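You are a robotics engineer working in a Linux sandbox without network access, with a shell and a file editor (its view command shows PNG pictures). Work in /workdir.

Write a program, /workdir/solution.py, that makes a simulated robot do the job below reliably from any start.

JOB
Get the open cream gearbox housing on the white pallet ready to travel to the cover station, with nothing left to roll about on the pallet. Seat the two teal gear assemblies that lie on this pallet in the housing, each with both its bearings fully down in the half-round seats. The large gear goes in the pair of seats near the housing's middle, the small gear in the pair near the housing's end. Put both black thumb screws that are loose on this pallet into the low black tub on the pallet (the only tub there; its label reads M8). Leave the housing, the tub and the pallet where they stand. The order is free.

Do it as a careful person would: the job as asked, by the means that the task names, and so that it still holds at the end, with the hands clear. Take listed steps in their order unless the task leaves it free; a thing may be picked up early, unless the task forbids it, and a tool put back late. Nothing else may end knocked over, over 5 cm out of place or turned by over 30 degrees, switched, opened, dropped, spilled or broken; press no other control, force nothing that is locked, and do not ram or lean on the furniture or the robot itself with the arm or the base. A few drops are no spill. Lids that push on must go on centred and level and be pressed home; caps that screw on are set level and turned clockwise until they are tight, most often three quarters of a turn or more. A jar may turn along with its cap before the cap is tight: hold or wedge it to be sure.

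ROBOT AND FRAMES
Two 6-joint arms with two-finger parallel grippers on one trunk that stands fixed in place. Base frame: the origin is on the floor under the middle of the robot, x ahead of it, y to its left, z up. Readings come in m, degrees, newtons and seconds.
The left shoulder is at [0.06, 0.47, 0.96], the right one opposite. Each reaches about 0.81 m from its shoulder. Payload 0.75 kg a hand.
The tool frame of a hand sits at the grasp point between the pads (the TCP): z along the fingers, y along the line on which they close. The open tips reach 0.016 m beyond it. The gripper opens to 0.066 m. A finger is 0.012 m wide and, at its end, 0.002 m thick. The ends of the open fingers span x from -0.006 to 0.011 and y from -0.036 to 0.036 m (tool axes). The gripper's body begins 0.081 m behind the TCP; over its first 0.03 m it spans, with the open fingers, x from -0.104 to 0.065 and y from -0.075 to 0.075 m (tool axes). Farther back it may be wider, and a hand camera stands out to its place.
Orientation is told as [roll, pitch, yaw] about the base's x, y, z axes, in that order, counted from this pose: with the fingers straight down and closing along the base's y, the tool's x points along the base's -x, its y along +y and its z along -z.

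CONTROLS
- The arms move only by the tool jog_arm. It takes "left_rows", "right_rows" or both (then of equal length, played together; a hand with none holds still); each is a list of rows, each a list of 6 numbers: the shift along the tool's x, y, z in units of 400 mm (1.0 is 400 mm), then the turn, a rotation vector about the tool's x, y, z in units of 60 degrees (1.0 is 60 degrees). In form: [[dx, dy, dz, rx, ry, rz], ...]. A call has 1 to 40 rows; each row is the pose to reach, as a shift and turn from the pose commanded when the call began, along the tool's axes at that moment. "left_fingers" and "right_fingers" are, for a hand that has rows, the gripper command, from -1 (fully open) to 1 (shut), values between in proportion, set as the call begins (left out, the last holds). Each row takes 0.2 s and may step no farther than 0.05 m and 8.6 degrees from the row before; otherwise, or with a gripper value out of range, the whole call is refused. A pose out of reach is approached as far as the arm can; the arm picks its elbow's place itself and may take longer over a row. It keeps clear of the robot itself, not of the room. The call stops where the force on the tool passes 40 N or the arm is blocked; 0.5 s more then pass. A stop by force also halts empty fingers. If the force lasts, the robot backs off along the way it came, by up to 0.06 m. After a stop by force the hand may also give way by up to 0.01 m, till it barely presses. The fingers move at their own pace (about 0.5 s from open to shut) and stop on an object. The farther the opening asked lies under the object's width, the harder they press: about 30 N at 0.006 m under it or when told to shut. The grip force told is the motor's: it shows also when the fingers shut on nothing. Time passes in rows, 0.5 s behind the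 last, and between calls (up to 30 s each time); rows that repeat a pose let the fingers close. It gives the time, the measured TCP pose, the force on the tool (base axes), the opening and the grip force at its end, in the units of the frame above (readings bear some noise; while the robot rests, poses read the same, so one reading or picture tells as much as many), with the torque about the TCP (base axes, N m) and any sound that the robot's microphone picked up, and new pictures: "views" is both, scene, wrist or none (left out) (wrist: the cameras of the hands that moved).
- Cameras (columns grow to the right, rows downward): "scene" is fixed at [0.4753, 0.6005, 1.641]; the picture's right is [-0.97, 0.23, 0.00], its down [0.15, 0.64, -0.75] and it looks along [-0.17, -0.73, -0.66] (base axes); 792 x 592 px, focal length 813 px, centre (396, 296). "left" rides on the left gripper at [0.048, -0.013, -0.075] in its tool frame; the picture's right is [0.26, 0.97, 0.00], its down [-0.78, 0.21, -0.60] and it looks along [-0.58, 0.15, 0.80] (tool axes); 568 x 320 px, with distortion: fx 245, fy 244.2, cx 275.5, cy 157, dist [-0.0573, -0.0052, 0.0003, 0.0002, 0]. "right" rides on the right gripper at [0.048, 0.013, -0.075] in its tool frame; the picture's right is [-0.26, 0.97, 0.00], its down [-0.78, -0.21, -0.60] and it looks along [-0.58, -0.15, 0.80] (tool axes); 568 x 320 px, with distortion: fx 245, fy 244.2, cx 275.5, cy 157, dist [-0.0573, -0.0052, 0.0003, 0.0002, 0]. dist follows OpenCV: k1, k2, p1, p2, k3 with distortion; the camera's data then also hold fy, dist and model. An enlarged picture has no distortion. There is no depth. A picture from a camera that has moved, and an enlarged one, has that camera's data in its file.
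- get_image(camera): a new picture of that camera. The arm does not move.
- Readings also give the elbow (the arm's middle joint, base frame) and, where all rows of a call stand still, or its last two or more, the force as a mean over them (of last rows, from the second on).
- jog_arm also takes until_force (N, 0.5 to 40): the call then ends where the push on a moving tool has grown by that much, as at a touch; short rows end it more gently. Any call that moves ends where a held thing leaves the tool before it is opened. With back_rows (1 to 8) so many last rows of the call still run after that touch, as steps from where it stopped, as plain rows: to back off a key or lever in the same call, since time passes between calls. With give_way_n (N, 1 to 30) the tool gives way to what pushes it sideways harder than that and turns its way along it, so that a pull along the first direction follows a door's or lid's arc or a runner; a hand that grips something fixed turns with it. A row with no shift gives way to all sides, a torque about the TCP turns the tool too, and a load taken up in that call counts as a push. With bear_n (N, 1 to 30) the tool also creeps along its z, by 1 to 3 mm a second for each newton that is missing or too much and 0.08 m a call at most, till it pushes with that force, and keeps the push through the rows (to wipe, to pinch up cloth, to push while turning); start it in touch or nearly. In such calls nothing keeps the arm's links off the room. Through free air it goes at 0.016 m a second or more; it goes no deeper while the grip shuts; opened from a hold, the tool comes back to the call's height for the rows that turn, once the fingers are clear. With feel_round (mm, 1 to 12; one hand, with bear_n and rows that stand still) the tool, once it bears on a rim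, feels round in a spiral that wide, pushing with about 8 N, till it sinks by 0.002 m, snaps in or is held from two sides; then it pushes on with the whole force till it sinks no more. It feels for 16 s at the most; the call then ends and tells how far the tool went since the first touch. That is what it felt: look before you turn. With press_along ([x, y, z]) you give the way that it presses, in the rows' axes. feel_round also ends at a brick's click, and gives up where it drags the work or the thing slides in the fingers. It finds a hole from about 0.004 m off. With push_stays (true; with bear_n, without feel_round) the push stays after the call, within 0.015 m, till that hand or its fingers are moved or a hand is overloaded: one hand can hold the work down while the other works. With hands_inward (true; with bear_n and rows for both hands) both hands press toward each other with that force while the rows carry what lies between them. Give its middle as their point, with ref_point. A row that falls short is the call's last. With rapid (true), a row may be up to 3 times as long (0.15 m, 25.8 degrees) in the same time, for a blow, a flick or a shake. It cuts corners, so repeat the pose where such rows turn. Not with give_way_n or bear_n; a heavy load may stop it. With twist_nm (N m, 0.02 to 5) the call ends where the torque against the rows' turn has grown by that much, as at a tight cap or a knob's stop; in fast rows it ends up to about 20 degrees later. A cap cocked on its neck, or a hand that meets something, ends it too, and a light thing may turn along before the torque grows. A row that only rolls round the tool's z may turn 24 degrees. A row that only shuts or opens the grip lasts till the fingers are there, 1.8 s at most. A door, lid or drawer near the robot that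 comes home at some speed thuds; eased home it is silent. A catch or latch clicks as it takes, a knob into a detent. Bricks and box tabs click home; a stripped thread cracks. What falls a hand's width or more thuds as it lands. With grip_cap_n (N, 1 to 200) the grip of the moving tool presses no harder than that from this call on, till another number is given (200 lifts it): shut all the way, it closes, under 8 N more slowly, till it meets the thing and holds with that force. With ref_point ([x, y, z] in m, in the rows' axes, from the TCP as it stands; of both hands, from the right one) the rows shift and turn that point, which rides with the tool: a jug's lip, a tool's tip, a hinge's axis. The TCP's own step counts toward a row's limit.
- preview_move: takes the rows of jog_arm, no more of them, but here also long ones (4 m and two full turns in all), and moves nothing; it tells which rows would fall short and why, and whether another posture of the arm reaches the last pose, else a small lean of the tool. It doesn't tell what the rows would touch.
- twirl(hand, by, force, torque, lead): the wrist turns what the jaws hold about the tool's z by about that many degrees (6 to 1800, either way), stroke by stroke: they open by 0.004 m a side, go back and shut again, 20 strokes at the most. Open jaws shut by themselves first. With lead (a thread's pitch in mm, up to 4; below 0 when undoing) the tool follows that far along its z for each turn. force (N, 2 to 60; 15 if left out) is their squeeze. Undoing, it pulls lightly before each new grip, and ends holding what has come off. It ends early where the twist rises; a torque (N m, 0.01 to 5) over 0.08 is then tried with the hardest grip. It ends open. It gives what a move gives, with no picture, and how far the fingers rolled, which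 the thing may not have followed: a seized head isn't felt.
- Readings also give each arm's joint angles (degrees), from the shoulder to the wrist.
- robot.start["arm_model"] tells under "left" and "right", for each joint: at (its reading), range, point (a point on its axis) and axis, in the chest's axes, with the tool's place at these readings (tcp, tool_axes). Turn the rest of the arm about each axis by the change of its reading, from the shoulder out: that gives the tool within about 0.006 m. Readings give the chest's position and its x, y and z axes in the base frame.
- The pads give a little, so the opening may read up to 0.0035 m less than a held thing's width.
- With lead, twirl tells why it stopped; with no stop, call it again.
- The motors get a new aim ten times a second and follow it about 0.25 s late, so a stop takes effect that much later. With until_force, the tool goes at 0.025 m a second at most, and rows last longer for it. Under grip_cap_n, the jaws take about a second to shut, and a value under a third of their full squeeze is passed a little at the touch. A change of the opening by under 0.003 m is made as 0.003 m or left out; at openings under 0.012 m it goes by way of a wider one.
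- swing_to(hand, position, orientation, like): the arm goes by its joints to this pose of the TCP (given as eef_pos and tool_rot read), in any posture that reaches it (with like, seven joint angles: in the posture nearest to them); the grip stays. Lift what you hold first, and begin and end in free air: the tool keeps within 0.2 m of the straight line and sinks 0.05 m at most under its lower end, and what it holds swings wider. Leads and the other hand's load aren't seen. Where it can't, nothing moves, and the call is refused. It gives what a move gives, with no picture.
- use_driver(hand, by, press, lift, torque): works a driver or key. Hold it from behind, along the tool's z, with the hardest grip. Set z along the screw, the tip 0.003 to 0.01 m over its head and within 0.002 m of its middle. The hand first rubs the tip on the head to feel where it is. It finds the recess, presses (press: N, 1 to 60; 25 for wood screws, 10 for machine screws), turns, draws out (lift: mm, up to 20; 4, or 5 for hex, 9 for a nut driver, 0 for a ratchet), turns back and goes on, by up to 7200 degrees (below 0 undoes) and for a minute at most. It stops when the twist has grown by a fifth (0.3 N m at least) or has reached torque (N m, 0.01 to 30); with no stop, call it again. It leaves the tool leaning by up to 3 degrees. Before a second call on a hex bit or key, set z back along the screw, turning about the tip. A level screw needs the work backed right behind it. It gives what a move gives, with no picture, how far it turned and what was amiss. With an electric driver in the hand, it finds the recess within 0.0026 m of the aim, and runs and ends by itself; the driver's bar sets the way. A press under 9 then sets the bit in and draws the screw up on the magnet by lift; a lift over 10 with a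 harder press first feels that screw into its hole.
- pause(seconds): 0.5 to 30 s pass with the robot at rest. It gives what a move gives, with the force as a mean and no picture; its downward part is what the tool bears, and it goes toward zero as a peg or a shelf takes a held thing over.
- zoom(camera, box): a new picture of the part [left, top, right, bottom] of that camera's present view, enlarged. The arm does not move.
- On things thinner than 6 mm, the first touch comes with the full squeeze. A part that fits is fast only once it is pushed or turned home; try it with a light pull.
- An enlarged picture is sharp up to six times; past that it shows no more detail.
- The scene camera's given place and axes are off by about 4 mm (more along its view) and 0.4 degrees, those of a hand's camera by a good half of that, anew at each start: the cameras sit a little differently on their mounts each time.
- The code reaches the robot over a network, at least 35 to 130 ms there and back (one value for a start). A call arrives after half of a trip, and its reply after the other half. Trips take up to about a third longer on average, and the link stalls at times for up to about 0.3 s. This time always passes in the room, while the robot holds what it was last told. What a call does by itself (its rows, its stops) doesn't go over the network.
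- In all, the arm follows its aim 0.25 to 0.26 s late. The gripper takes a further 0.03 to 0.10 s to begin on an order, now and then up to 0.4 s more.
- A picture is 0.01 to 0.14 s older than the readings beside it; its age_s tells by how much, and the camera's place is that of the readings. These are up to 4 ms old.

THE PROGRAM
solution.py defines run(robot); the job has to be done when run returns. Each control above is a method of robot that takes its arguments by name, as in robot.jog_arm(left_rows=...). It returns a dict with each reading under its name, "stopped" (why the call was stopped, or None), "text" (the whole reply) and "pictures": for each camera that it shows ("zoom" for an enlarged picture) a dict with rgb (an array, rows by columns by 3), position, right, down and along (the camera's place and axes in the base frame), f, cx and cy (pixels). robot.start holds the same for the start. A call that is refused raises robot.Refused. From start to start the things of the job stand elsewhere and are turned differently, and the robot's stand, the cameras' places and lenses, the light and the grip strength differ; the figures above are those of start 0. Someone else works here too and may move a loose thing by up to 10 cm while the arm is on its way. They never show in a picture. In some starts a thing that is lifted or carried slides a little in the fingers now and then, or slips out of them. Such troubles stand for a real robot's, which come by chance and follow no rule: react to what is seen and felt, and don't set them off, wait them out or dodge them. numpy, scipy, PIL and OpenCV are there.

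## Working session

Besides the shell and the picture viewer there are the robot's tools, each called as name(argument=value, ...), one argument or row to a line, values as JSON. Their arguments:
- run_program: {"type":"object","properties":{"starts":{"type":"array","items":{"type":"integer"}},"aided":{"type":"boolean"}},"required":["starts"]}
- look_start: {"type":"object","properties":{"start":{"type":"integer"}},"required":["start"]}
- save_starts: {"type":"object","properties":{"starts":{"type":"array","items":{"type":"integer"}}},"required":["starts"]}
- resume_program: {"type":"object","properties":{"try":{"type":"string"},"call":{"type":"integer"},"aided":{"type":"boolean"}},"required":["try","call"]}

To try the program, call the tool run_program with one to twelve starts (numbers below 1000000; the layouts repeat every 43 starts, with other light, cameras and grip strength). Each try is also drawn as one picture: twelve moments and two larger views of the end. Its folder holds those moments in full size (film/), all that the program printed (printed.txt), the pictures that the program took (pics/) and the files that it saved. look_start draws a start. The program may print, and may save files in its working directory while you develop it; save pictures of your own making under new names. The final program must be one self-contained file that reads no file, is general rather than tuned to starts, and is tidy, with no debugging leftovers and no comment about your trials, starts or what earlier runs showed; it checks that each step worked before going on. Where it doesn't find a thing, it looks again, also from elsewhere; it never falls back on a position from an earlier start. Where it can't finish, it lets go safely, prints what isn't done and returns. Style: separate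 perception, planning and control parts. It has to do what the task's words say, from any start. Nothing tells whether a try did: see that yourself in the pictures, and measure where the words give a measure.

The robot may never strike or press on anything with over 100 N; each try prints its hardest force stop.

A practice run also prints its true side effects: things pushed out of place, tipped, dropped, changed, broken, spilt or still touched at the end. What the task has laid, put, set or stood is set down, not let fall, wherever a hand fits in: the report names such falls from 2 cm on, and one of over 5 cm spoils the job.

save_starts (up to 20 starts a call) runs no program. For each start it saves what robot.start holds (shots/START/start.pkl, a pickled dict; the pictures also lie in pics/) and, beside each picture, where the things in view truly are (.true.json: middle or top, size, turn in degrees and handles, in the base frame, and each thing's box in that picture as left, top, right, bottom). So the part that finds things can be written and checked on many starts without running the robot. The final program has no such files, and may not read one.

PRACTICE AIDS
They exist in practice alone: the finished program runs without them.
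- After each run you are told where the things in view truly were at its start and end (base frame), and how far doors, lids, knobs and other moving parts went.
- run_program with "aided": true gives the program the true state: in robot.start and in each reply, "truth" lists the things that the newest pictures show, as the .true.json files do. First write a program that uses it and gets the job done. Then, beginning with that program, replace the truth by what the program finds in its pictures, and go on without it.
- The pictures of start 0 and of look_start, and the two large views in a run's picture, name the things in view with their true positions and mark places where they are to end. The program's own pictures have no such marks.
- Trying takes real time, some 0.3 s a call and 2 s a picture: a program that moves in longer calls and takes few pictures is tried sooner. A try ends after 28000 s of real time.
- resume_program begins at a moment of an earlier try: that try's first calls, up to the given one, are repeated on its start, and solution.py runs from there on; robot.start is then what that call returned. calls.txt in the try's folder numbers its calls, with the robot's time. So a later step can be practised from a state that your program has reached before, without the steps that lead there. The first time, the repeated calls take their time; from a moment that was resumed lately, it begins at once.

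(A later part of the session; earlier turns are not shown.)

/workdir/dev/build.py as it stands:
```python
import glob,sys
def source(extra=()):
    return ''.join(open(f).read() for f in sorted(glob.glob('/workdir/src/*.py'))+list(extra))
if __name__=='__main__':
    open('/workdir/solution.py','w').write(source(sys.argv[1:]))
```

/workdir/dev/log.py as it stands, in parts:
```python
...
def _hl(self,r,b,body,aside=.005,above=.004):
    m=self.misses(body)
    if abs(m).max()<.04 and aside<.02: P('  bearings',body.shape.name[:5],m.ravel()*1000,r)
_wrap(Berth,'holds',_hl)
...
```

run_program(
  starts=[40,126,169,212],
)

```text
start 40: the program ran to its end; ended at 541 s after 247 calls; force stops 0; side effects: none; picture: runs/039_start40/film.png
truly, at the start (base frame, m): small gear assembly middle [0.423, 0.127, 0.944], turned 180.0 degrees; near housing's input seat top [0.422, -0.039, 0.974], turned -81.0 degrees; large gear assembly middle [0.573, 0.102, 0.966], turned 180.0 degrees; near housing's output seat top [0.357, -0.049, 0.974], turned -81.0 degrees; thumb screw middle [0.379, 0.069, 0.937], turned -173.0 degrees; parts tub middle [0.587, -0.037, 0.946], turned -171.0 degrees; thumb screw middle [0.399, -0.155, 0.937], turned -9.0 degrees; gearbox housing middle [0.37, -0.047, 0.959], turned -81.0 degrees; input shaft middle [0.427, 0.127, 0.944], turned to -0.0 degrees (shut 0.0, open 360.0); track roller middle [0.31, 0.154, 0.88], turned to 0.0 degrees (shut 0.0, open 360.0); track roller middle [0.31, 0.199, 0.88], turned to 0.0 degrees (shut 0.0, open 360.0); track roller middle [0.31, -0.21, 0.88], turned to 0.0 degrees (shut 0.0, open 360.0); track roller middle [0.31, 0.245, 0.88], turned to 0.0 degrees (shut 0.0, open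 360.0); workpiece pallet middle [0.473, -0.008, 0.907], turned 180.0 degrees; track roller middle [0.31, -0.256, 0.88], turned to 0.0 degrees (shut 0.0, open 360.0); track roller middle [0.31, -0.301, 0.88], turned to 0.0 degrees (shut 0.0, open 360.0)
truly, at the end (base frame, m): small gear assembly middle [0.426, -0.045, 0.998], turned 99.0 degrees; near housing's input seat top [0.426, -0.044, 0.974], turned -81.0 degrees; large gear assembly middle [0.36, -0.054, 0.998], turned -81.0 degrees; near housing's output seat top [0.36, -0.053, 0.974], turned -81.0 degrees; thumb screw middle [0.562, -0.004, 0.933], turned 116.0 degrees; parts tub middle [0.587, -0.04, 0.946], turned -171.0 degrees; thumb screw middle [0.57, -0.053, 0.941], turned -17.0 degrees; gearbox cover middle [0.414, -0.719, 1.029], turned 180.0 degrees; track roller middle [0.31, -0.574, 0.88], turned to -0.0 degrees (shut 0.0, open 360.0); track roller middle [0.31, -0.529, 0.88], turned to 0.0 degrees (shut 0.0, open 360.0); track roller middle [0.31, -0.483, 0.88], turned to 0.0 degrees (shut 0.0, open 360.0); gearbox housing middle [0.414, -0.719, 0.959], turned 180.0 degrees; track roller middle [0.31, -0.438, 0.88], turned to 0.0 degrees (shut 0.0, open 360.0); track roller middle [0.31, -0.392, 0.88], turned to 0.0 degrees (shut 0.0, open 360.0); track roller middle [0.31, -0.347, 0.88], turned to 0.0 degrees (shut 0.0, open 360.0); workpiece pallet middle [0.473, -0.728, 0.907], turned 180.0 degrees
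truly, parts that move: input shaft turns from 0 (shut) to 360 (open) degrees: -0 at the start, -70.1 to 0.7 on the way, -70.1 at the end; track roller turns from 0 (shut) to 360 (open) degrees: 0 at the start, -9.2 to 0.8 on the way, -9.2 at the end; track roller turns from 0 (shut) to 360 (open) degrees: 0 at the start, 0 to 0 on the way, 0 at the end; track roller turns from 0 (shut) to 360 (open) degrees: 0 at the start, 0 to 0 on the way, 0 at the end; track roller turns from 0 (shut) to 360 (open) degrees: 0 at the start, 0 to 0 on the way, 0 at the end; track roller turns from 0 (shut) to 360 (open) degrees: 0 at the start, 0 to 0 on the way, 0 at the end; track roller turns from 0 (shut) to 360 (open) degrees: 0 at the start, 0 to 0 on the way, 0 at the end; track roller turns from 0 (shut) to 360 (open) degrees: 0 at the start, 0 to 0 on the way, 0 at the end
Both gears are seated, and both screws are in the tub.

start 126: the program ran to its end; ended at 418 s after 212 calls; force stops 0; side effects: none; picture: runs/039_start126/film.png
truly, at the start (base frame, m): small gear assembly middle [0.423, 0.127, 0.944], turned 180.0 degrees; near housing's input seat top [0.422, -0.039, 0.974], turned -81.0 degrees; large gear assembly middle [0.573, 0.102, 0.966], turned 180.0 degrees; near housing's output seat top [0.357, -0.049, 0.974], turned -81.0 degrees; thumb screw middle [0.379, 0.069, 0.937], turned -173.0 degrees; parts tub middle [0.587, -0.037, 0.946], turned -171.0 degrees; thumb screw middle [0.399, -0.155, 0.937], turned -9.0 degrees; gearbox housing middle [0.37, -0.047, 0.959], turned -81.0 degrees; input shaft middle [0.427, 0.127, 0.944], turned to -0.0 degrees (shut 0.0, open 360.0); track roller middle [0.31, 0.154, 0.88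], turned to 0.0 degrees (shut 0.0, open 360.0); track roller middle [0.31, -0.165, 0.88], turned to 0.0 degrees (shut 0.0, open 360.0); track roller middle [0.31, 0.199, 0.88], turned to 0.0 degrees (shut 0.0, open 360.0); track roller middle [0.31, -0.21, 0.88], turned to 0.0 degrees (shut 0.0, open 360.0); track roller middle [0.31, 0.245, 0.88], turned to 0.0 degrees (shut 0.0, open 360.0); track roller middle [0.31, -0.256, 0.88], turned to 0.0 degrees (shut 0.0, open 360.0); workpiece pallet middle [0.473, -0.008, 0.907], turned 180.0 degrees
truly, at the end (base frame, m): small gear assembly middle [0.423, -0.037, 0.998], turned 98.0 degrees; near housing's input seat top [0.423, -0.038, 0.974], turned -82.0 degrees; large gear assembly middle [0.358, -0.049, 0.998], turned 98.0 degrees; near housing's output seat top [0.358, -0.047, 0.974], turned -82.0 degrees; thumb screw middle [0.632, -0.058, 0.931], turned 65.0 degrees; parts tub middle [0.587, -0.035, 0.946], turned -171.0 degrees; thumb screw middle [0.602, -0.032, 0.931], turned 149.0 degrees; gearbox cover middle [0.414, -0.719, 1.029], turned 180.0 degrees; track roller middle [0.31, -0.574, 0.88], turned to -0.0 degrees (shut 0.0, open 360.0); track roller middle [0.31, -0.529, 0.88], turned to 0.0 degrees (shut 0.0, open 360.0); track roller middle [0.31, -0.483, 0.88], turned to 0.0 degrees (shut 0.0, open 360.0); gearbox housing middle [0.414, -0.719, 0.959], turned 180.0 degrees; track roller middle [0.31, -0.438, 0.88], turned to 0.0 degrees (shut 0.0, open 360.0); track roller middle [0.31, -0.392, 0.88], turned to 0.0 degrees (shut 0.0, open 360.0); track roller middle [0.31, -0.347, 0.88], turned to 0.0 degrees (shut 0.0, open 360.0); workpiece pallet middle [0.473, -0.728, 0.907], turned 180.0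 degrees
truly, parts that move: input shaft turns from 0 (shut) to 360 (open) degrees: -0 at the start, -78.5 to 6.7 on the way, -78.5 at the end; track roller turns from 0 (shut) to 360 (open) degrees: 0 at the start, -4.2 to 10.1 on the way, 8.2 at the end; track roller turns from 0 (shut) to 360 (open) degrees: 0 at the start, 0 to 0 on the way, 0 at the end; track roller turns from 0 (shut) to 360 (open) degrees: 0 at the start, 0 to 0 on the way, 0 at the end; track roller turns from 0 (shut) to 360 (open) degrees: 0 at the start, 0 to 0 on the way, 0 at the end; track roller turns from 0 (shut) to 360 (open) degrees: 0 at the start, 0 to 0 on the way, 0 at the end; track roller turns from 0 (shut) to 360 (open) degrees: 0 at the start, 0 to 0 on the way, 0 at the end; track roller turns from 0 (shut) to 360 (open) degrees: 0 at the start, 0 to 0 on the way, 0 at the end
Both gears are seated, and both screws are in the tub.

start 169: the program ran to its end; ended at 470 s after 230 calls; force stops 0; side effects: none; picture: runs/039_start169/film.png
truly, at the start (base frame, m): small gear assembly middle [0.423, 0.127, 0.944], turned 180.0 degrees; near housing's input seat top [0.422, -0.039, 0.974], turned -81.0 degrees; large gear assembly middle [0.573, 0.102, 0.966], turned 180.0 degrees; near housing's output seat top [0.357, -0.049, 0.974], turned -81.0 degrees; thumb screw middle [0.379, 0.069, 0.937], turned -173.0 degrees; parts tub middle [0.587, -0.037, 0.946], turned -171.0 degrees; thumb screw middle [0.399, -0.155, 0.937], turned -9.0 degrees; gearbox housing middle [0.37, -0.047, 0.959], turned -81.0 degrees; input shaft middle [0.427, 0.127, 0.944], turned to -0.0 degrees (shut 0.0, open 360.0); track roller middle [0.31, -0.165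, 0.88], turned to 0.0 degrees (shut 0.0, open 360.0); track roller middle [0.31, 0.154, 0.88], turned to 0.0 degrees (shut 0.0, open 360.0); track roller middle [0.31, -0.21, 0.88], turned to 0.0 degrees (shut 0.0, open 360.0); track roller middle [0.31, 0.199, 0.88], turned to 0.0 degrees (shut 0.0, open 360.0); track roller middle [0.31, 0.245, 0.88], turned to 0.0 degrees (shut 0.0, open 360.0); track roller middle [0.31, -0.256, 0.88], turned to 0.0 degrees (shut 0.0, open 360.0); track roller middle [0.31, -0.301, 0.88], turned to 0.0 degrees (shut 0.0, open 360.0)
truly, at the end (base frame, m): small gear assembly middle [0.423, -0.037, 0.998], turned 99.0 degrees; near housing's input seat top [0.423, -0.038, 0.974], turned -81.0 degrees; large gear assembly middle [0.358, -0.049, 0.998], turned -82.0 degrees; near housing's output seat top [0.358, -0.048, 0.974], turned -81.0 degrees; thumb screw middle [0.571, -0.02, 0.941], turned -128.0 degrees; parts tub middle [0.587, -0.036, 0.946], turned -171.0 degrees; thumb screw middle [0.543, -0.075, 0.931], turned -54.0 degrees; gearbox cover middle [0.414, -0.719, 1.029], turned 180.0 degrees; track roller middle [0.31, -0.574, 0.88], turned to -0.0 degrees (shut 0.0, open 360.0); track roller middle [0.31, -0.529, 0.88], turned to 0.0 degrees (shut 0.0, open 360.0); track roller middle [0.31, -0.483, 0.88], turned to 0.0 degrees (shut 0.0, open 360.0); gearbox housing middle [0.414, -0.719, 0.959], turned 180.0 degrees; track roller middle [0.31, -0.438, 0.88], turned to 0.0 degrees (shut 0.0, open 360.0); track roller middle [0.31, -0.392, 0.88], turned to 0.0 degrees (shut 0.0, open 360.0); track roller middle [0.31, -0.347, 0.88], turned to 0.0 degrees (shut 0.0, open 360.0); workpiece pallet middle [0.473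, -0.728, 0.907], turned 180.0 degrees
truly, parts that move: input shaft turns from 0 (shut) to 360 (open) degrees: -0 at the start, -30.1 to 0.2 on the way, -30.1 at the end; track roller turns from 0 (shut) to 360 (open) degrees: 0 at the start, 0 to 0 on the way, 0 at the end; track roller turns from 0 (shut) to 360 (open) degrees: 0 at the start, -5.3 to 4.4 on the way, 4.4 at the end; track roller turns from 0 (shut) to 360 (open) degrees: 0 at the start, 0 to 0 on the way, 0 at the end; track roller turns from 0 (shut) to 360 (open) degrees: 0 at the start, 0 to 0 on the way, 0 at the end; track roller turns from 0 (shut) to 360 (open) degrees: 0 at the start, 0 to 0 on the way, 0 at the end; track roller turns from 0 (shut) to 360 (open) degrees: 0 at the start, 0 to 0 on the way, 0 at the end; track roller turns from 0 (shut) to 360 (open) degrees: 0 at the start, 0 to 0 on the way, 0 at the end
Both gears are seated, and both screws are in the tub.

start 212: the program ran to its end; ended at 724 s after 347 calls; force stops 0; side effects: none; picture: runs/039_start212/film.png
truly, at the start (base frame, m): small gear assembly middle [0.423, 0.127, 0.944], turned 180.0 degrees; near housing's input seat top [0.422, -0.039, 0.974], turned -81.0 degrees; large gear assembly middle [0.573, 0.102, 0.966], turned 180.0 degrees; near housing's output seat top [0.357, -0.049, 0.974], turned -81.0 degrees; thumb screw middle [0.379, 0.069, 0.937], turned -173.0 degrees; parts tub middle [0.587, -0.037, 0.946], turned -171.0 degrees; thumb screw middle [0.399, -0.155, 0.937], turned -9.0 degrees; gearbox housing middle [0.37, -0.047, 0.959], turned -81.0 degrees; input shaft middle [0.427, 0.127, 0.944], turned to -0.0 degrees (shut 0.0, open 360.0);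 track roller middle [0.31, -0.165, 0.88], turned to 0.0 degrees (shut 0.0, open 360.0); track roller middle [0.31, 0.154, 0.88], turned to 0.0 degrees (shut 0.0, open 360.0); track roller middle [0.31, 0.199, 0.88], turned to 0.0 degrees (shut 0.0, open 360.0); track roller middle [0.31, -0.21, 0.88], turned to 0.0 degrees (shut 0.0, open 360.0); track roller middle [0.31, 0.245, 0.88], turned to 0.0 degrees (shut 0.0, open 360.0); track roller middle [0.31, -0.256, 0.88], turned to 0.0 degrees (shut 0.0, open 360.0); workpiece pallet middle [0.473, -0.008, 0.907], turned 180.0 degrees
truly, at the end (base frame, m): small gear assembly middle [0.42, -0.042, 0.998], turned 99.0 degrees; near housing's input seat top [0.42, -0.042, 0.974], turned -81.0 degrees; large gear assembly middle [0.355, -0.052, 0.998], turned 99.0 degrees; near housing's output seat top [0.355, -0.052, 0.974], turned -81.0 degrees; thumb screw middle [0.546, -0.012, 0.941], turned -165.0 degrees; parts tub middle [0.587, -0.039, 0.946], turned -171.0 degrees; thumb screw middle [0.582, -0.029, 0.931], turned -150.0 degrees; gearbox cover middle [0.414, -0.719, 1.029], turned 180.0 degrees; track roller middle [0.31, -0.574, 0.88], turned to -0.0 degrees (shut 0.0, open 360.0); track roller middle [0.31, -0.529, 0.88], turned to 0.0 degrees (shut 0.0, open 360.0); track roller middle [0.31, -0.483, 0.88], turned to 0.0 degrees (shut 0.0, open 360.0); gearbox housing middle [0.414, -0.719, 0.959], turned 180.0 degrees; track roller middle [0.31, -0.438, 0.88], turned to 0.0 degrees (shut 0.0, open 360.0); track roller middle [0.31, -0.392, 0.88], turned to 0.0 degrees (shut 0.0, open 360.0); track roller middle [0.31, -0.347, 0.88], turned to 0.0 degrees (shut 0.0, open 360.0); workpiece pallet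 middle [0.473, -0.728, 0.907], turned 180.0 degrees
truly, parts that move: input shaft turns from 0 (shut) to 360 (open) degrees: -0 at the start, -59.8 to 0.3 on the way, -49 at the end; track roller turns from 0 (shut) to 360 (open) degrees: 0 at the start, 0 to 0 on the way, 0 at the end; track roller turns from 0 (shut) to 360 (open) degrees: 0 at the start, -9.3 to 1.6 on the way, -9 at the end; track roller turns from 0 (shut) to 360 (open) degrees: 0 at the start, 0 to 0 on the way, 0 at the end; track roller turns from 0 (shut) to 360 (open) degrees: 0 at the start, 0 to 0 on the way, 0 at the end; track roller turns from 0 (shut) to 360 (open) degrees: 0 at the start, 0 to 0 on the way, 0 at the end; track roller turns from 0 (shut) to 360 (open) degrees: 0 at the start, 0 to 0 on the way, 0 at the end; track roller turns from 0 (shut) to 360 (open) degrees: 0 at the start, 0 to 0 on the way, 0 at the end
Setback: the thumb screw is not where it was.
Setback: the large gear would not go down.
Both gears are seated, and both screws are in the tub.
```

```bash
cd /workdir && for s in 40 126 169 212; do echo "--- $s"; grep '^== take\|^== put_back\|bearings\|!!' runs/039_start$s/log.txt | cut -c1-70 | grep -v thumb | awk '{printf "%s;", $0} /take|!!/{print ""}' | sed 's/  bearings//g' | cut -c1-600; done; echo; grep -v '^  mv\|settled\|confirm' runs/039_start212/log.txt | awk '/== take large gear right/{f=1} f' | cut -c1-170 | head -48
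```

```text
--- 40
== take small gear left t179;
 small [-0.3  0.3  9.6 -0.3  0.2  9.7] True; small [ 0.9 -0.4  1.6  0.9 -0.3  2.1] True;== take small gear right t252;
 small [ 1.9 -3.5 12.5  1.  -3.3 20. ] False; small [ 0.4 -0.8  9.8  0.8 -0.7 11.3] True; small [ 0.1 -1.8  0.2  0.8 -1.7  0.3] True; small [-0.  -2.2 -1.4  0.  -2.2 -1. ] True;== take large gear left t356;
 large [-2.8 -1.2  7.4 -3.  -0.3  8.5] True; large [ 0.5 -0.5  2.1  0.7 -1.1  2.6] True; small [ 0.  -2.2 -1.1  0.1 -2.2 -0.7] True;== take large gear right t444;
 large [-3.8  1.1 13.5 -5.4  1.  16.7] True; large [-1.3  1.5  7.6 -1.2  1.5  8. ] True; large [ 0.5 -0.   0.1  0.4 -0.   0.1] True; large [-0.2 -0.1 -0.2 -0.2 -0.1 -0.6] True; small [ 0.1 -1.9 -1.2  0.1 -1.9 -0.8] True; large [-0.2 -0.1 -0.2 -0.2 -0.1 -0.6] True; small [ 0.1 -1.9 -1.2  0.1 -1.9 -0.8] True;!! Both gears are seated, and both screws are in the tub.;
--- 126
== take small gear left t158;
 small [ 0.1  0.3 11.2  0.1  0.1 12.3] True; small [ 1.  -0.9 -0.3  1.  -1.  -0.1] True;== take small gear right t227;
 small [ 1.7 -1.1  7.9  0.6 -0.5 19.2] False; small [-0.8 -0.3  6.1 -1.  -0.4  7. ] True; small [-0.1  0.7  0.3 -0.1  0.7  1.2] True; small [-0.7  0.1 -1.  -0.8  0.1 -1.7] True;== take large gear left t326;
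 large [ 1.1  0.1  7.3 -0.  -0.1  8.6] True; large [ 0.8 -1.9 -0.3  0.9 -1.9 -0.5] True; large [-0.6 -2.4 -0.7 -0.1 -2.4 -0.8] True; small [-0.2  0.4 -0.6 -0.4  0.4 -1.1] True; large [-0.6 -2.4 -0.7 -0.1 -2.4 -0.8] True; small [-0.2  0.4 -0.6 -0.4  0.4 -1.1] True;!! Both gears are seated, and both screws are in the tub.;
--- 169
== take small gear left t156;
 small [ 1.1 -0.2  8.2  1.1 -0.5  8.4] True; small [ 0.2 -0.5 -0.1  0.2 -0.3  0.2] True;== take small gear right t223;
 small [-2.   1.1  9.  -1.9  1.1  9.8] True; small [0.5 1.5 1.2 0.4 1.5 2. ] True; small [-0.1  0.8 -1.1 -0.3  0.8 -1.3] True;== take large gear left t307;
 large [ 1.6  1.2 10.8  1.5  1.7  9.8] True; large [1.1 1.7 1.9 1.2 1.1 0.9] True; small [-0.2  0.7 -1.  -0.2  0.7 -1.2] True;== take large gear right t395;
 large [-2.5  1.  10.1 -2.7  1.   9.4] True; large [ 1.4 -0.4  2.   0.6 -0.5  2.3] True; large [ 0.1 -0.6 -0.7 -0.1 -0.6 -0.9] True; small [-0.6  0.6 -1.1 -0.5  0.6 -1.2] True; large [ 0.1 -0.6 -0.7 -0.1 -0.6 -0.9] True; small [-0.6  0.6 -1.1 -0.5  0.6 -1.2] True;!! Both gears are seated, and both screws are in the tub.;
--- 212
== take small gear left t185;
 small [ 0.7  1.6  9.8  0.7  2.6 11. ] True; small [ 0.4 -0.5 -0.4  0.4 -0.3  0. ] True;== take small gear right t255;
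 small [-1.8 -0.5  8.8 -1.6 -0.4  8.3] True; small [ 0.2 -0.1 -0.7  0.4 -0.  -0.9] True; small [-0.3 -0.3 -0.5 -0.  -0.3 -0.8] True;== take large gear left t337;
 large [ 1.4  3.  16.5 -0.7  2.5 21.6] False; large [-0.9  2.  21.4 -0.4  2.1 22.3] False; large [ 1.8  4.5 19.2 -0.8  4.  22.1] False; large [2.2 1.9 7.5 0.1 1.5 8.5] True; large [ 1.6  1.3 16.7  3.8  1.6 18.3] False;!! Setback: the large gear would not go down.;
== put_back large gear left t508; large [-6.7 -0.6  4.3 -6.7  0.1  6. ] True; large [-2.7 -1.  -0.9 -2.7 -1.3 -0. ] True; small [ 0.  -0.4 -0.4  0.1 -0.4 -0.6] True;== take large gear left t551;
 large [-1.   1.6  7.  -1.   2.   7.8] True; large [ 0.2 -0.5  1.6  0.  -1.1  0.1] True; small [-0.  -0.4 -0.4  0.  -0.4 -0.5] True;== take large gear right t640;
 large [-1.5 -1.2  8.7 -1.3 -1.1  7.9] True; large [-0.2  0.4  0.4 -0.2  0.4  0.2] True; large [-0.2  0.3 -0.6 -0.2  0.3 -0.1] True; small [-0.1 -0.3 -0.3  0.1 -0.3 -0.5] True; large [-0.2  0.3 -0.6 -0.2  0.3 -0.1] True; small [-0.1 -0.3 -0.3  0.1 -0.3 -0.5] True;!! Both gears are seated, and both screws are in the tub.;

== take large gear right t640
look 93 t654 housi 0.92/348 [0.3 1.6 1.1] | small 0.86/78 [-0.2 -0.1 -0.1] | large 0.74/141 [0.3 0.5 0.4]  off [ 1.4 -3.8 -7.7 -3.2 -1.4  2.5]  0.4s
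look 94 t658 housi 0.96/127 [ 0.2 -0.1 -0.2] | large 0.71/239 [0.1 0.1 0.3]  off [ 1.7 -3.6 -8.  -3.1 -1.7  2.3]  0.3s
look 95 t661 housi 0.99/66 [-0. -0. -0.] | large 0.70/205 [0.4 0.  0.2]  off [ 1.2 -3.7 -8.2 -3.1 -1.7  2.4]  0.3s
look 96 t664 large 0.71/175 [-0.7  0.6 -1. ]  off [ 0.8 -3.9 -7.6 -3.1 -1.7  2.6]  0.2s
look 97 t666 *large 0.64/161 [0.6 0.1 1.8]  off [ 0.8 -3.9 -7.6 -3.1 -1.7  2.6]  0.2s
look 98 t668 *large 0.68/154 [-0.2  0.   0.3]  off [ 1.4 -3.7 -7.6 -3.1 -1.7  2.4]  0.2s
== put large gear right t668
  rest 0.3 [  2.9 -15.    0.  133.7] [353.  -52.7 998.2] sp73 [ 24.9 176.   -3.2 -48.8 101.8  -3.3]
look 99 t690 *large 0.88/202 [-0.   0.1 -0.6] | housi 0.84/113 [-0.3 -0.2 -0.2] | small 0.68/115 [-0.5  0.1 -0. ]  off [ 2.8 -4.2 -2.8 -3.7 -0.3  1.8]  0.4s
== set_down large gear right t690
  rest 0.3 [  3.4 -16.9   0.  133.4] [352.9 -52.7 998.2] sp79 [ 46.8 -99.6  71.2  46.8 -99.6  71.9]
look 100 t695 *large 0.88/203 [ 0.  -0.3 -0.2] | housi 0.88/75 [-0.   0.5  0.2] | small 1.00/36 [0.2 0.2 0.1]  off [ 3.5 -4.4 -2.7 -3.5 -1.   1.8]  0.4s
  rest 0.3 [  3.2 -15.9   0.  133.5] [352.8 -52.7 998.2] sp74 [-2.4  2.3 36.9 -2.7  2.2 37.1]
look 101 t701 *large 0.86/196 [0.  0.3 0.6] | housi 0.94/110 [-0.3 -0.3 -0.1] | small 0.95/40 [-0.   0.2 -0. ]  off [ 3.4 -4.7 -2.6 -3.5 -1.   2. ]  0.5s
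  bearings large [-1.5 -1.2  8.7 -1.3 -1.1  7.9] True
look 102 t702 *large 0.86/199 [-0.1  0.1 -0.2] | housi 0.97/123 [-0.2 -0.1 -0.1] | small 0.95/38 [-0.2 -0.   0. ]  off [ 3.3 -4.7 -2.6 -3.5 -1.1  2. ]  0.5s
  bearings large [-0.2  0.4  0.4 -0.2  0.4  0.2] True
look 103 t708 housi 0.93/214 [ 0.1 -0.1  0.2] | small 0.96/47 [ 0.2 -0.1  0.1] | large 0.83/267 [ 0.  -0.4 -0.6]  off [ 3.5 -4.3 -2.6 -3.4 -1.1  1.8]  0.6s
look 104 t712 housi 0.92/243 [ 0.2 -0.2 -0.1] | small 0.92/102 [ 0.3 -0.1  0.2] | large 0.83/264 [ 0.1 -0.4 -0.1]  off [ 3.1 -3.8 -2.6 -3.4 -1.   1.5]  0.4s
find thumb screw  False 0.64/21 0.54/34 0.56/24  0.7s
find thumb screw fallen False 0.77/64 0.74/67 0.66/55  3.3s
scene 105 t724 housi 0.95/352 [ 0.2 -0.3 -0.1] | tub 0.93/205 [-0.   0.1  0. ] | small 0.68/174 [-0.4 -0.1  0. ] | large 0.62/148 [ 0.4 -0.   0.1] missing []
  bearings large [-0.2  0.3 -0.6 -0.2  0.3 -0.1] True
  bearings small [-0.1 -0.3 -0.3  0.1 -0.3 -0.5] True
  bearings large [-0.2  0.3 -0.6 -0.2  0.3 -0.1] True
  bearings small [-0.1 -0.3 -0.3  0.1 -0.3 -0.5] True
!! Both gears are seated, and both screws are in the tub.
end t724 calls 231 cpu 133
```

```bash
cd /workdir && awk '/== put large gear left/{f=1} f' runs/039_start212/log.txt | cut -c1-150 | head -75
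```

```text
== put large gear left t365
  rest 5.5 [   7.3  -52.2    0.  -108.1] [353.3 -50.3 998.1] sp23 [256.4 195.6  -4.5 181.8 108.2  -5. ]
  mv 23 miss [-3.8 -2.1 -3.9] 1.9deg |F| 3 sp94 gap 23.6
look 56 t383 *large 0.74/159 [0.1 0.4 0.4] | housi 0.93/148 [ 0.1 -0.8  1.1] | small 0.70/106 [-0.2  0.4  0.6]  off [-1.   4.6 -5.6  1.4  2.5  0.5]  0
== set_down large gear left t383
  rest 5.2 [   6.6  -52.3    0.  -108.4] [353.4 -50.3 998.1] sp26 [-52.8  99.1  65.3 -54.4  98.9  65. ]
  mv  7 miss [-0.2  0.2 -0.3] 0.4deg |F|15 sp28 gap 23.6
look 57 t387 *large 0.76/165 [ 0.2 -0.5 -0.6] | housi 1.00/45 [0.7 0.3 0.1] | small 0.77/51 [ 0.  -0.   0.1]  off [-0.3  4.1 -6.4  1.3  2.6  0.4]  0.5
  rest 6.0 [   8.3  -54.4    0.  -107.7] [353.4 -50.3 998.1] sp25 [-4.1 16.2 39.3 -3.1 16.3 38.3]
  mv  3 miss [-0.6 -0.7  1. ] 0.4deg |F|33 sp15 gap 23.6
  settled [-0.6 -0.7  1. ] (0.8, 2, 3)
  mv 23 miss [1.  0.6 7.7] 1.4deg |F|32 sp21 gap 23.6
look 58 t396 *large 0.77/162 [-0.1  0.   1.4] | small 0.93/52 [ 0.7 -0.6 -0.1]  off [ 0.1  4.5 -6.7  1.3  2.6  0.5]  0.3s
  bearings large [ 1.4  3.  16.5 -0.7  2.5 21.6] False
  mv  3 miss [-1.7 -0.8 -8. ] 1.2deg |F|12 sp16 gap 23.6
  mv  2 miss [-0.5  0.2  0.8] 0.5deg |F|21 sp16 gap 23.6
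look 59 t398 *large 0.80/170 [ 0.1 -0.2 -1. ] | small 0.79/26 [ 0.2 -0.2  0.2]  off [ 0.1  4.2 -6.9  1.3  2.7  0.4]  0.3s
  rest 5.7 [   7.  -51.    0. -107.] [353.5 -51.  998.1] sp23 [ 0.   6.2 36.5 -1.2  6.  39.3]
  mv  7 miss [-2.9 -0.7  1.7] 1.6deg |F|13 sp94 gap 23.6
look 60 t413 *large 0.79/170 [ 0.  -0.1  0. ] | housi 0.79/115 [0.5 0.2 0. ] | small 0.64/94 [-0.8 -0.1 -0.2]  off [-1.5  4.  -5.5  1.5  2.5  0.7]  0.
  mv  7 miss [-0.1  1.2 10.1] 0.8deg |F|24 sp25 gap 23.6
look 61 t416 *large 0.73/158 [-0.2 -0.1  0.2] | housi 0.98/54 [-0.2 -0.5 -0.5] | small 0.81/44 [-0.3  0.3  0. ]  off [ 0.   3.9 -5.9  1.3  2.6  0.3]  
  rest 4.9 [   5.9  -50.5    0.  -107.5] [353.9 -51.1 998.1] sp26 [-3.2 19.4 50.4 -4.2 19.2 50.2]
  mv  4 miss [-0.5 -0.7 -8.4] 1.2deg |F|34 sp15 gap 23.6
  mv  1 miss [ 0.6  1.1 -0.8] 0.5deg |F|12 sp13 gap 23.6
  settled [ 0.6  0.8 -0.8] (0.8, 2, 3)
  mv 21 miss [-0.4  1.2 11.2] 1.6deg |F|23 sp24 gap 23.6
look 62 t428 *large 0.77/165 [0.1 0.2 0.7] | housi 0.96/26 [-0.1 -0.1 -0.1] | small 0.90/47 [1.2 0.2 0.3]  off [ 0.2  4.4 -6.   1.3  2.6  0.4]  0.4s
  bearings large [-0.9  2.  21.4 -0.4  2.1 22.3] False
  mv  3 miss [-1.5  0.7 -8.7] 1.0deg |F|12 sp21 gap 23.6
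  mv  2 miss [ 0.2  0.5 -1. ] 0.4deg |F|17 sp20 gap 23.6
look 63 t431 *large 0.73/156 [ 0.  -0.1 -0.4] | housi 0.93/27 [0.1 0.2 0. ] | small 0.92/24 [-0.   0.1  0. ]  off [ 0.1  4.  -6.1  1.3  2.7  0.3]  0.4
  rest 4.9 [   5.8  -50.2    0.  -107.4] [353.9 -50.9 998.1] sp26 [-1.2  4.9 38.  -0.5  5.  39.2]
  mv  7 miss [-0.6 -2.3 -2. ] 1.0deg |F|13 sp96 gap 23.6
look 64 t445 *large 0.79/170 [ 0.  -0.  -0.3] | housi 0.88/128 [-0.2 -0.2  0.1] | small 0.63/95 [-0.6 -0.   0. ]  off [-0.8  4.2 -5.1  1.4  2.6  0.7] 
  mv  7 miss [-1.2  1.1  8. ] 1.5deg |F| 6 sp27 gap 23.6
look 65 t448 *large 0.82/173 [-0.4 -0.2  0.5] | housi 0.98/48 [ 0.2 -0.1  0.2] | small 0.87/39 [-0.3  0.1 -0. ]  off [ 0.1  3.8 -6.   1.3  2.7  0.4]  
  rest 5.4 [   6.   -48.9    0.  -107.3] [354.1 -50.9 998.1] sp24 [-4.6 17.5 49.2 -5.1 17.4 46.9]
  mv  4 miss [-0.1 -0.7 -7.9] 0.5deg |F|35 sp14 gap 23.6
  mv  1 miss [ 1.3  0.4 -0. ] 0.5deg |F|13 sp13 gap 23.6
  mv  1 miss [-0.1  0.7  0.3] 0.4deg |F|16 sp13 gap 23.6
  settled [-0.1  0.5 -0.2] (0.8, 2, 3)
  mv 21 miss [0.5 1.9 8.9] 0.7deg |F|14 sp16 gap 23.8
look 66 t458 *large 0.77/162 [0.4 0.5 1.6] | -housi 0.79/27 [-0.3 -0.1  0.1] | small 0.87/48 [ 0.3 -0.7  0. ]  off [ 0.2  3.9 -6.1  1.2  2.7  0.3]  0.
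  bearings large [ 1.8  4.5 19.2 -0.8  4.  22.1] False
  mv  3 miss [ 0.1 -0.9 -4.1] 0.4deg |F|14 sp13 gap 23.6
  mv  1 miss [0.4 0.3 5. ] 1.1deg |F|24 sp12 gap 23.6
look 67 t461 *large 0.80/169 [-0.3 -0.6 -1. ] | housi 0.97/32 [ 0.  -0.8  0.2] | small 0.87/26 [ 0.6 -0.6  0.6]  off [ 0.1  3.7 -6.6  1.3  2.8  0.2]  
  rest 5.7 [   6.   -50.6    0.  -107.3] [354.2 -52.4 998.1] sp25 [ 1.3  8.7 42.2 -1.6  8.1 42.2]
  mv  7 miss [ 0.7 -2.4 -2. ] 0.4deg |F|15 sp96 gap 23.6
look 68 t476 *large 0.73/156 [ 0.4  0.2 -0.3] | housi 0.91/128 [ 0.   0.8 -0.7] | small 0.61/89 [-0.5 -0.3  0.1]  off [-0.7  4.  -5.3  1.4  2.6  0.8] 
  mv  7 miss [-0.2  1.2  5.9] 1.2deg |F| 5 sp28 gap 23.6
look 69 t479 *large 0.80/171 [-0.2 -0.   0. ] | housi 1.00/50 [ 0.1  0.3 -0.1] | small 0.93/51 [-0.5 -0.2 -0.4]  off [ 0.5  3.8 -5.7  1.2  2.7  0.4]  
  rest 5.3 [   5.8  -49.3    0.  -107.3] [354.3 -52.1 998.1] sp24 [-2.9 18.9 46.2 -3.6 18.8 44.6]
  mv  4 miss [ 1.2 -0.5 -4.5] 0.2deg |F| 0 sp14 gap 23.6
  mv  1 miss [1.1 0.6 4.3] 0.9deg |F| 8 sp13 gap 23.6
  mv  1 miss [ 0.5 -0.5  0.2] 0.5deg |F|22 sp13 gap 23.6
  settled [ 0.4 -0.8 -0.2] (0.8, 2, 3)
  mv 21 miss [ 1.3  2.2 -1.3] 0.5deg |F|19 sp18 gap 23.6
look 70 t488 *large 0.81/174 [ 0.1  0.  -0.1] | housi 0.93/53 [-0.2  0.4  0.2] | small 0.86/54 [0.4 1.6 0.5]  off [ 0.5  4.  -6.1  1.2  2.8  0.4]  0.6
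  bearings large [2.2 1.9 7.5 0.1 1.5 8.5] True
  mv  2 miss [ 2.8 -0.8 13.5] 2.5deg |F|27 sp26 gap 23.8
  settled [ 2.8 -0.8 13.5] (2, 2, 2.5)
look 71 t492 *large 0.64/138 [0.4 0.5 4. ] | -housi 0.89/25 [ 0.6 -0.1 -0.1] | small 0.87/45 [ 0.  -1.3  0.1]  off [ 0.8  4.3 -6.2  1.2  2.7  0.6]  0.
  bearings large [ 1.6  1.3 16.7  3.8  1.6 18.3] False
  mv  3 miss [-2.9 -1.1 -7.9] 1.6deg |F|18 sp20 gap 23.6
  mv  2 miss [0.1 1.  2.4] 0.3deg |F| 9 sp20 gap 23.6
look 72 t495 *large 0.80/177 [-0.  -0.7 -2.1]  off [ 0.8  3.9 -6.4  1.2  2.7  0.5]  0.2s
  rest 6.9 [   6.8  -51.     0.  -106.7] [354.3 -51.4 998.1] sp25 [ 1.   5.4 37.8  2.9  5.7 38.8]
  mv  7 miss [-1.4  0.3 -3.1] 1.2deg |F| 5 sp98 gap 23.6
look 73 t508 *large 0.79/205 [ 0.2  0.  -0.4] | housi 0.93/141 [-0.2 -0.4 -0.1] | small 0.66/97 [-0.9 -0.2 -0. ]  off [-0.   4.1 -5.2  1.4  2.6  0.9] 
!! Setback: the large gear would not go down.
== put_back large gear left t508
== set_down large gear left t508
  rest 2.4 [-52.4   0.7   0.  -55.8] [571.3 101.8 966.7] sp35 [-304.6  -95.2   99.3 -231.1   -9.4   96.1]
```

```bash
cd /workdir && python dev/build.py && cp -r src /tmp/src_final2 && md5sum solution.py && wc -l solution.py && diff /tmp/solution_036.py solution.py; sed -n 1,30p solution.py; python -m pyflakes solution.py 2>&1 | head; python -c "import ast;ast.parse(open('solution.py').read())"; grep -n "open(\|pickle\|truth\|json" solution.py; ls runs | sed 's/.*start//' | sort -n | tail -3; awk 'length>145' solution.py | wc -l
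```

```text
872bdac97325347461031e00db3fb596  solution.py
2089 solution.py
1484a1485,1492
> def gear_stopovers(shape, pallet, anchor, things):
>     """Berths for a gear lying on the pallet, well clear of its edges and of the things."""
>     spots = apply(pallet.pose, PALLET.spots(35 * MM, 60 * MM)) * (1, 1, 0)
>     spots = spots[np.min([body.distance(spots + (PALLET_TOP + 30 * MM) * Z) for body in things], axis=0) > 40 * MM]
>     poses = [shifted(rest, spot) for rest in shape.rests[::3] for spot in spots]
>     return [berth_at(pose, anchor) for pose in poses if clearance(apply(pose, shape.surface[::5]), things, floor=0) > 22 * MM]
> 
> 
1511c1519
< def plan_seating(arms, housing, gears, things):
---
> def plan_seating(arms, pallet, housing, gears, things):
1519c1527
<         transfers.append(plan_transfer(arms, gear, seat, stopovers, others))
---
>         transfers.append(plan_transfer(arms, gear, seat, stopovers + gear_stopovers(gear.shape, pallet, housing, others), others))
1781a1790
>         self.origin = None  # the berth that the latest load was taken from
1921c1930
<         body.pose = hand.held.pose
---
>         self.origin = berth_at(hand.held.pose, self.world.one(HOUSING))
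2002c2011
<     def put_back(self, hand, berth):
---
>     def put_back(self, hand):
2005c2014
<             self.set_down(hand, berth)
---
>             self.set_down(hand, self.origin)
2024c2033
<                 self.put_back(hand, berth_at(transfer.body.pose, self.world.one(HOUSING)))
---
>                 self.put_back(hand)
2047c2056
<             transfers += plan_seating(arms, housing, self.loose_gears(), world.things)
---
>             transfers += plan_seating(arms, world.pallet, housing, self.loose_gears(), world.things)
"""Seat two gear assemblies in the gearbox housing and put two thumb screws into the tub.

Parts: geometry, shapes, perception, planning, control, and the job itself.
Lengths are in metres; a pose is a 4 x 4 matrix.
"""
import collections
import functools
import itertools

import cv2
import numpy as np
from scipy.linalg import block_diag
from scipy.spatial import ConvexHull
from scipy.spatial.transform import Rotation

# ======================================================================================
# Geometry: these take single vectors and poses as well as stacks of them
# ======================================================================================

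MM = 0.001
DEG = np.pi / 180
X, Y, Z = np.eye(3)


def norm(v):
    return np.linalg.norm(v, axis=-1)


def unit(v):
    return np.asarray(v, float) / np.maximum(norm(v), 1e-12)[..., None]
python3.13: No module named pyflakes
1034
1035
1036
0
```

run_program(
  starts=[2010,2012,2015,2016,2018,2019,2023,2024,2031,2036,2042,2047],
)

```text
start 2010: the program ran to its end; ended at 343 s after 164 calls; force stops 0; side effects: thumb screw was let fall 3 cm into its place; picture: runs/040_start2010/film.png
truly, at the start (base frame, m): small gear assembly middle [0.473, 0.177, 0.944], turned 180.0 degrees; near housing's input seat top [0.445, -0.043, 0.974], turned 180.0 degrees; large gear assembly middle [0.623, 0.152, 0.966], turned 180.0 degrees; near housing's output seat top [0.445, 0.023, 0.974], turned 180.0 degrees; thumb screw middle [0.397, 0.203, 0.937], turned 24.0 degrees; parts tub middle [0.638, -0.064, 0.946], turned -72.0 degrees; thumb screw middle [0.348, -0.036, 0.937], turned -24.0 degrees; gearbox housing middle [0.445, 0.009, 0.959], turned 180.0 degrees; input shaft middle [0.477, 0.177, 0.944], turned to -0.0 degrees (shut 0.0, open 360.0); track roller middle [0.36, 0.204, 0.88], turned to 0.0 degrees (shut 0.0, open 360.0); track roller middle [0.36, -0.115, 0.88], turned to 0.0 degrees (shut 0.0, open 360.0); track roller middle [0.36, 0.249, 0.88], turned to 0.0 degrees (shut 0.0, open 360.0); track roller middle [0.36, -0.16, 0.88], turned to 0.0 degrees (shut 0.0, open 360.0); track roller middle [0.36, 0.295, 0.88], turned to 0.0 degrees (shut 0.0, open 360.0); track roller middle [0.36, -0.206, 0.88], turned to 0.0 degrees (shut 0.0, open 360.0); track roller middle [0.36, -0.251, 0.88], turned to 0.0 degrees (shut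 0.0, open 360.0)
truly, at the end (base frame, m): small gear assembly middle [0.447, -0.042, 0.998], turned 179.0 degrees; near housing's input seat top [0.446, -0.042, 0.974], turned 180.0 degrees; large gear assembly middle [0.447, 0.024, 0.998], turned 180.0 degrees; thumb screw middle [0.655, -0.075, 0.941], turned -136.0 degrees; parts tub middle [0.638, -0.063, 0.946], turned -72.0 degrees; thumb screw middle [0.613, -0.084, 0.941], turned -149.0 degrees; gearbox cover middle [0.464, -0.669, 1.029], turned 180.0 degrees; track roller middle [0.36, -0.524, 0.88], turned to -0.0 degrees (shut 0.0, open 360.0); track roller middle [0.36, -0.479, 0.88], turned to 0.0 degrees (shut 0.0, open 360.0); gearbox housing middle [0.464, -0.669, 0.959], turned 180.0 degrees; track roller middle [0.36, -0.433, 0.88], turned to 0.0 degrees (shut 0.0, open 360.0); track roller middle [0.36, -0.388, 0.88], turned to 0.0 degrees (shut 0.0, open 360.0); track roller middle [0.36, -0.342, 0.88], turned to 0.0 degrees (shut 0.0, open 360.0); workpiece pallet middle [0.523, -0.678, 0.907], turned 180.0 degrees; track roller middle [0.36, -0.297, 0.88], turned to 0.0 degrees (shut 0.0, open 360.0); track roller middle [0.36, 0.295, 0.88], turned to 0.0 degrees (shut 0.0, open 360.0)
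truly, parts that move: input shaft turns from 0 (shut) to 360 (open) degrees: -0 at the start, -0.3 to 47.6 on the way, 47.6 at the end; track roller turns from 0 (shut) to 360 (open) degrees: 0 at the start, 0 to 6.5 on the way, 3.7 at the end; track roller turns from 0 (shut) to 360 (open) degrees: 0 at the start, 0 to 0 on the way, 0 at the end; track roller turns from 0 (shut) to 360 (open) degrees: 0 at the start, 0 to 0 on the way, 0 at the end; track roller turns from 0 (shut) to 360 (open) degrees: 0 at the start, 0 to 0 on the way, 0 at the end; track roller turns from 0 (shut) to 360 (open) degrees: 0 at the start, 0 to 0 on the way, 0 at the end; track roller turns from 0 (shut) to 360 (open) degrees: 0 at the start, 0 to 0 on the way, 0 at the end; track roller turns from 0 (shut) to 360 (open) degrees: 0 at the start, 0 to 0 on the way, 0 at the end
Setback: the thumb screw is not where it was.
Both gears are seated, and both screws are in the tub.

start 2012: the program ran to its end; ended at 321 s after 147 calls; force stops 0; side effects: none; picture: runs/040_start2012/film.png
truly, at the start (base frame, m): small gear assembly middle [0.423, 0.228, 0.944], turned 180.0 degrees; near housing's input seat top [0.395, 0.007, 0.974], turned 180.0 degrees; large gear assembly middle [0.573, 0.203, 0.966], turned 180.0 degrees; near housing's output seat top [0.395, 0.073, 0.974], turned 180.0 degrees; thumb screw middle [0.337, 0.201, 0.937], turned 7.0 degrees; parts tub middle [0.556, 0.017, 0.946], turned -174.0 degrees; thumb screw middle [0.295, 0.052, 0.937], turned -45.0 degrees; gearbox cover middle [0.414, -0.618, 1.029], turned -180.0 degrees; input shaft middle [0.427, 0.228, 0.944], turned to -0.0 degrees (shut 0.0, open 360.0); gearbox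 housing middle [0.395, 0.06, 0.959], turned 180.0 degrees; gearbox housing middle [0.414, -0.618, 0.959], turned 180.0 degrees; track roller middle [0.31, -0.474, 0.88], turned to -0.0 degrees (shut 0.0, open 360.0); track roller middle [0.31, -0.428, 0.88], turned to 0.0 degrees (shut 0.0, open 360.0); track roller middle [0.31, 0.254, 0.88], turned to 0.0 degrees (shut 0.0, open 360.0); track roller middle [0.31, -0.383, 0.88], turned to 0.0 degrees (shut 0.0, open 360.0); track roller middle [0.31, 0.3, 0.88], turned to 0.0 degrees (shut 0.0, open 360.0)
truly, at the end (base frame, m): small gear assembly middle [0.392, 0.005, 0.998], turned -180.0 degrees; near housing's input seat top [0.393, 0.004, 0.974], turned -180.0 degrees; large gear assembly middle [0.394, 0.071, 0.998], turned -180.0 degrees; thumb screw middle [0.511, -0.023, 0.933], turned 49.0 degrees; parts tub middle [0.556, 0.014, 0.946], turned -174.0 degrees; thumb screw middle [0.535, 0.03, 0.941], turned 153.0 degrees; gearbox cover middle [0.414, -0.618, 1.029], turned -180.0 degrees; gearbox housing middle [0.414, -0.618, 0.959], turned 180.0 degrees; track roller middle [0.31, -0.474, 0.88], turned to -0.0 degrees (shut 0.0, open 360.0); track roller middle [0.31, -0.428, 0.88], turned to 0.0 degrees (shut 0.0, open 360.0); workpiece pallet middle [0.473, -0.628, 0.907], turned 180.0 degrees; track roller middle [0.31, -0.383, 0.88], turned to 0.0 degrees (shut 0.0, open 360.0); track roller middle [0.31, -0.838, 0.88], turned to 0.0 degrees (shut 0.0, open 360.0); track roller middle [0.31, 0.345, 0.88], turned to 0.0 degrees (shut 0.0, open 360.0); track roller middle [0.31, -0.337, 0.88], turned to 0.0 degrees (shut 0.0, open 360.0); track roller middle [0.31, -0.884, 0.88], turned to 0.0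 degrees (shut 0.0, open 360.0)
truly, parts that move: input shaft turns from 0 (shut) to 360 (open) degrees: -0 at the start, -0 to 67.1 on the way, 67.1 at the end; track roller turns from 0 (shut) to 360 (open) degrees: -0 at the start, -0 to -0 on the way, -0 at the end; track roller turns from 0 (shut) to 360 (open) degrees: 0 at the start, 0 to 0 on the way, 0 at the end; track roller turns from 0 (shut) to 360 (open) degrees: 0 at the start, -11.4 to 0 on the way, -11.4 at the end; track roller turns from 0 (shut) to 360 (open) degrees: 0 at the start, 0 to 0 on the way, 0 at the end; track roller turns from 0 (shut) to 360 (open) degrees: 0 at the start, 0 to 0 on the way, 0 at the end; track roller turns from 0 (shut) to 360 (open) degrees: 0 at the start, 0 to 0 on the way, 0 at the end; track roller turns from 0 (shut) to 360 (open) degrees: 0 at the start, 0 to 0 on the way, 0 at the end
Both gears are seated, and both screws are in the tub.

start 2015: the program ran to its end; ended at 473 s after 224 calls; force stops 0; side effects: none; picture: runs/040_start2015/film.png
truly, at the start (base frame, m): small gear assembly middle [0.473, 0.077, 0.944], turned 180.0 degrees; near housing's input seat top [0.445, -0.143, 0.974], turned 180.0 degrees; large gear assembly middle [0.623, 0.052, 0.966], turned 180.0 degrees; near housing's output seat top [0.445, -0.077, 0.974], turned 180.0 degrees; thumb screw middle [0.368, 0.078, 0.937], turned 163.0 degrees; parts tub middle [0.61, -0.088, 0.946], turned -1.0 degrees; thumb screw middle [0.35, -0.086, 0.937], turned -22.0 degrees; gearbox housing middle [0.445, -0.091, 0.959], turned 180.0 degrees; input shaft middle [0.477, 0.077, 0.944], turned to -0.0 degrees (shut 0.0, open 360.0); track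 roller middle [0.36, 0.104, 0.88], turned to 0.0 degrees (shut 0.0, open 360.0); track roller middle [0.36, 0.149, 0.88], turned to 0.0 degrees (shut 0.0, open 360.0); track roller middle [0.36, -0.215, 0.88], turned to 0.0 degrees (shut 0.0, open 360.0); track roller middle [0.36, 0.195, 0.88], turned to 0.0 degrees (shut 0.0, open 360.0); track roller middle [0.36, -0.26, 0.88], turned to 0.0 degrees (shut 0.0, open 360.0); track roller middle [0.36, -0.306, 0.88], turned to 0.0 degrees (shut 0.0, open 360.0); track roller middle [0.36, -0.351, 0.88], turned to 0.0 degrees (shut 0.0, open 360.0)
truly, at the end (base frame, m): small gear assembly middle [0.441, -0.142, 0.998], turned -178.0 degrees; large gear assembly middle [0.439, -0.076, 0.998], turned -178.0 degrees; thumb screw middle [0.605, -0.076, 0.941], turned 5.0 degrees; parts tub middle [0.61, -0.09, 0.946], turned -1.0 degrees; thumb screw middle [0.56, -0.098, 0.941], turned -155.0 degrees; track roller middle [0.36, -0.579, 0.88], turned to 0.0 degrees (shut 0.0, open 360.0); track roller middle [0.36, -0.624, 0.88], turned to -0.0 degrees (shut 0.0, open 360.0); track roller middle [0.36, -0.533, 0.88], turned to 0.0 degrees (shut 0.0, open 360.0); track roller middle [0.36, -0.488, 0.88], turned to 0.0 degrees (shut 0.0, open 360.0); gearbox cover middle [0.464, -0.769, 1.029], turned 180.0 degrees; track roller middle [0.36, -0.442, 0.88], turned to 0.0 degrees (shut 0.0, open 360.0); track roller middle [0.36, -0.397, 0.88], turned to 0.0 degrees (shut 0.0, open 360.0); gearbox housing middle [0.464, -0.769, 0.959], turned 180.0 degrees; track roller middle [0.36, -0.351, 0.88], turned to 0.0 degrees (shut 0.0, open 360.0); track roller middle [0.36, -0.306, 0.88], turned to 0.0 degrees (shut 0.0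, open 360.0); workpiece pallet middle [0.523, -0.778, 0.907], turned 180.0 degrees
truly, parts that move: input shaft turns from 0 (shut) to 360 (open) degrees: -0 at the start, -9.7 to 79.3 on the way, 79.3 at the end; track roller turns from 0 (shut) to 360 (open) degrees: 0 at the start, -6.4 to 0.2 on the way, -6.4 at the end; track roller turns from 0 (shut) to 360 (open) degrees: 0 at the start, 0 to 0 on the way, 0 at the end; track roller turns from 0 (shut) to 360 (open) degrees: 0 at the start, 0 to 0 on the way, 0 at the end; track roller turns from 0 (shut) to 360 (open) degrees: 0 at the start, 0 to 0 on the way, 0 at the end; track roller turns from 0 (shut) to 360 (open) degrees: 0 at the start, 0 to 0 on the way, 0 at the end; track roller turns from 0 (shut) to 360 (open) degrees: 0 at the start, 0 to 0 on the way, 0 at the end; track roller turns from 0 (shut) to 360 (open) degrees: 0 at the start, 0 to 0 on the way, 0 at the end
Setback: the thumb screw is not where it was.
Both gears are seated, and both screws are in the tub.

start 2016: the program ran to its end; ended at 492 s after 206 calls; force stops 0; side effects: none; picture: runs/040_start2016/film.png
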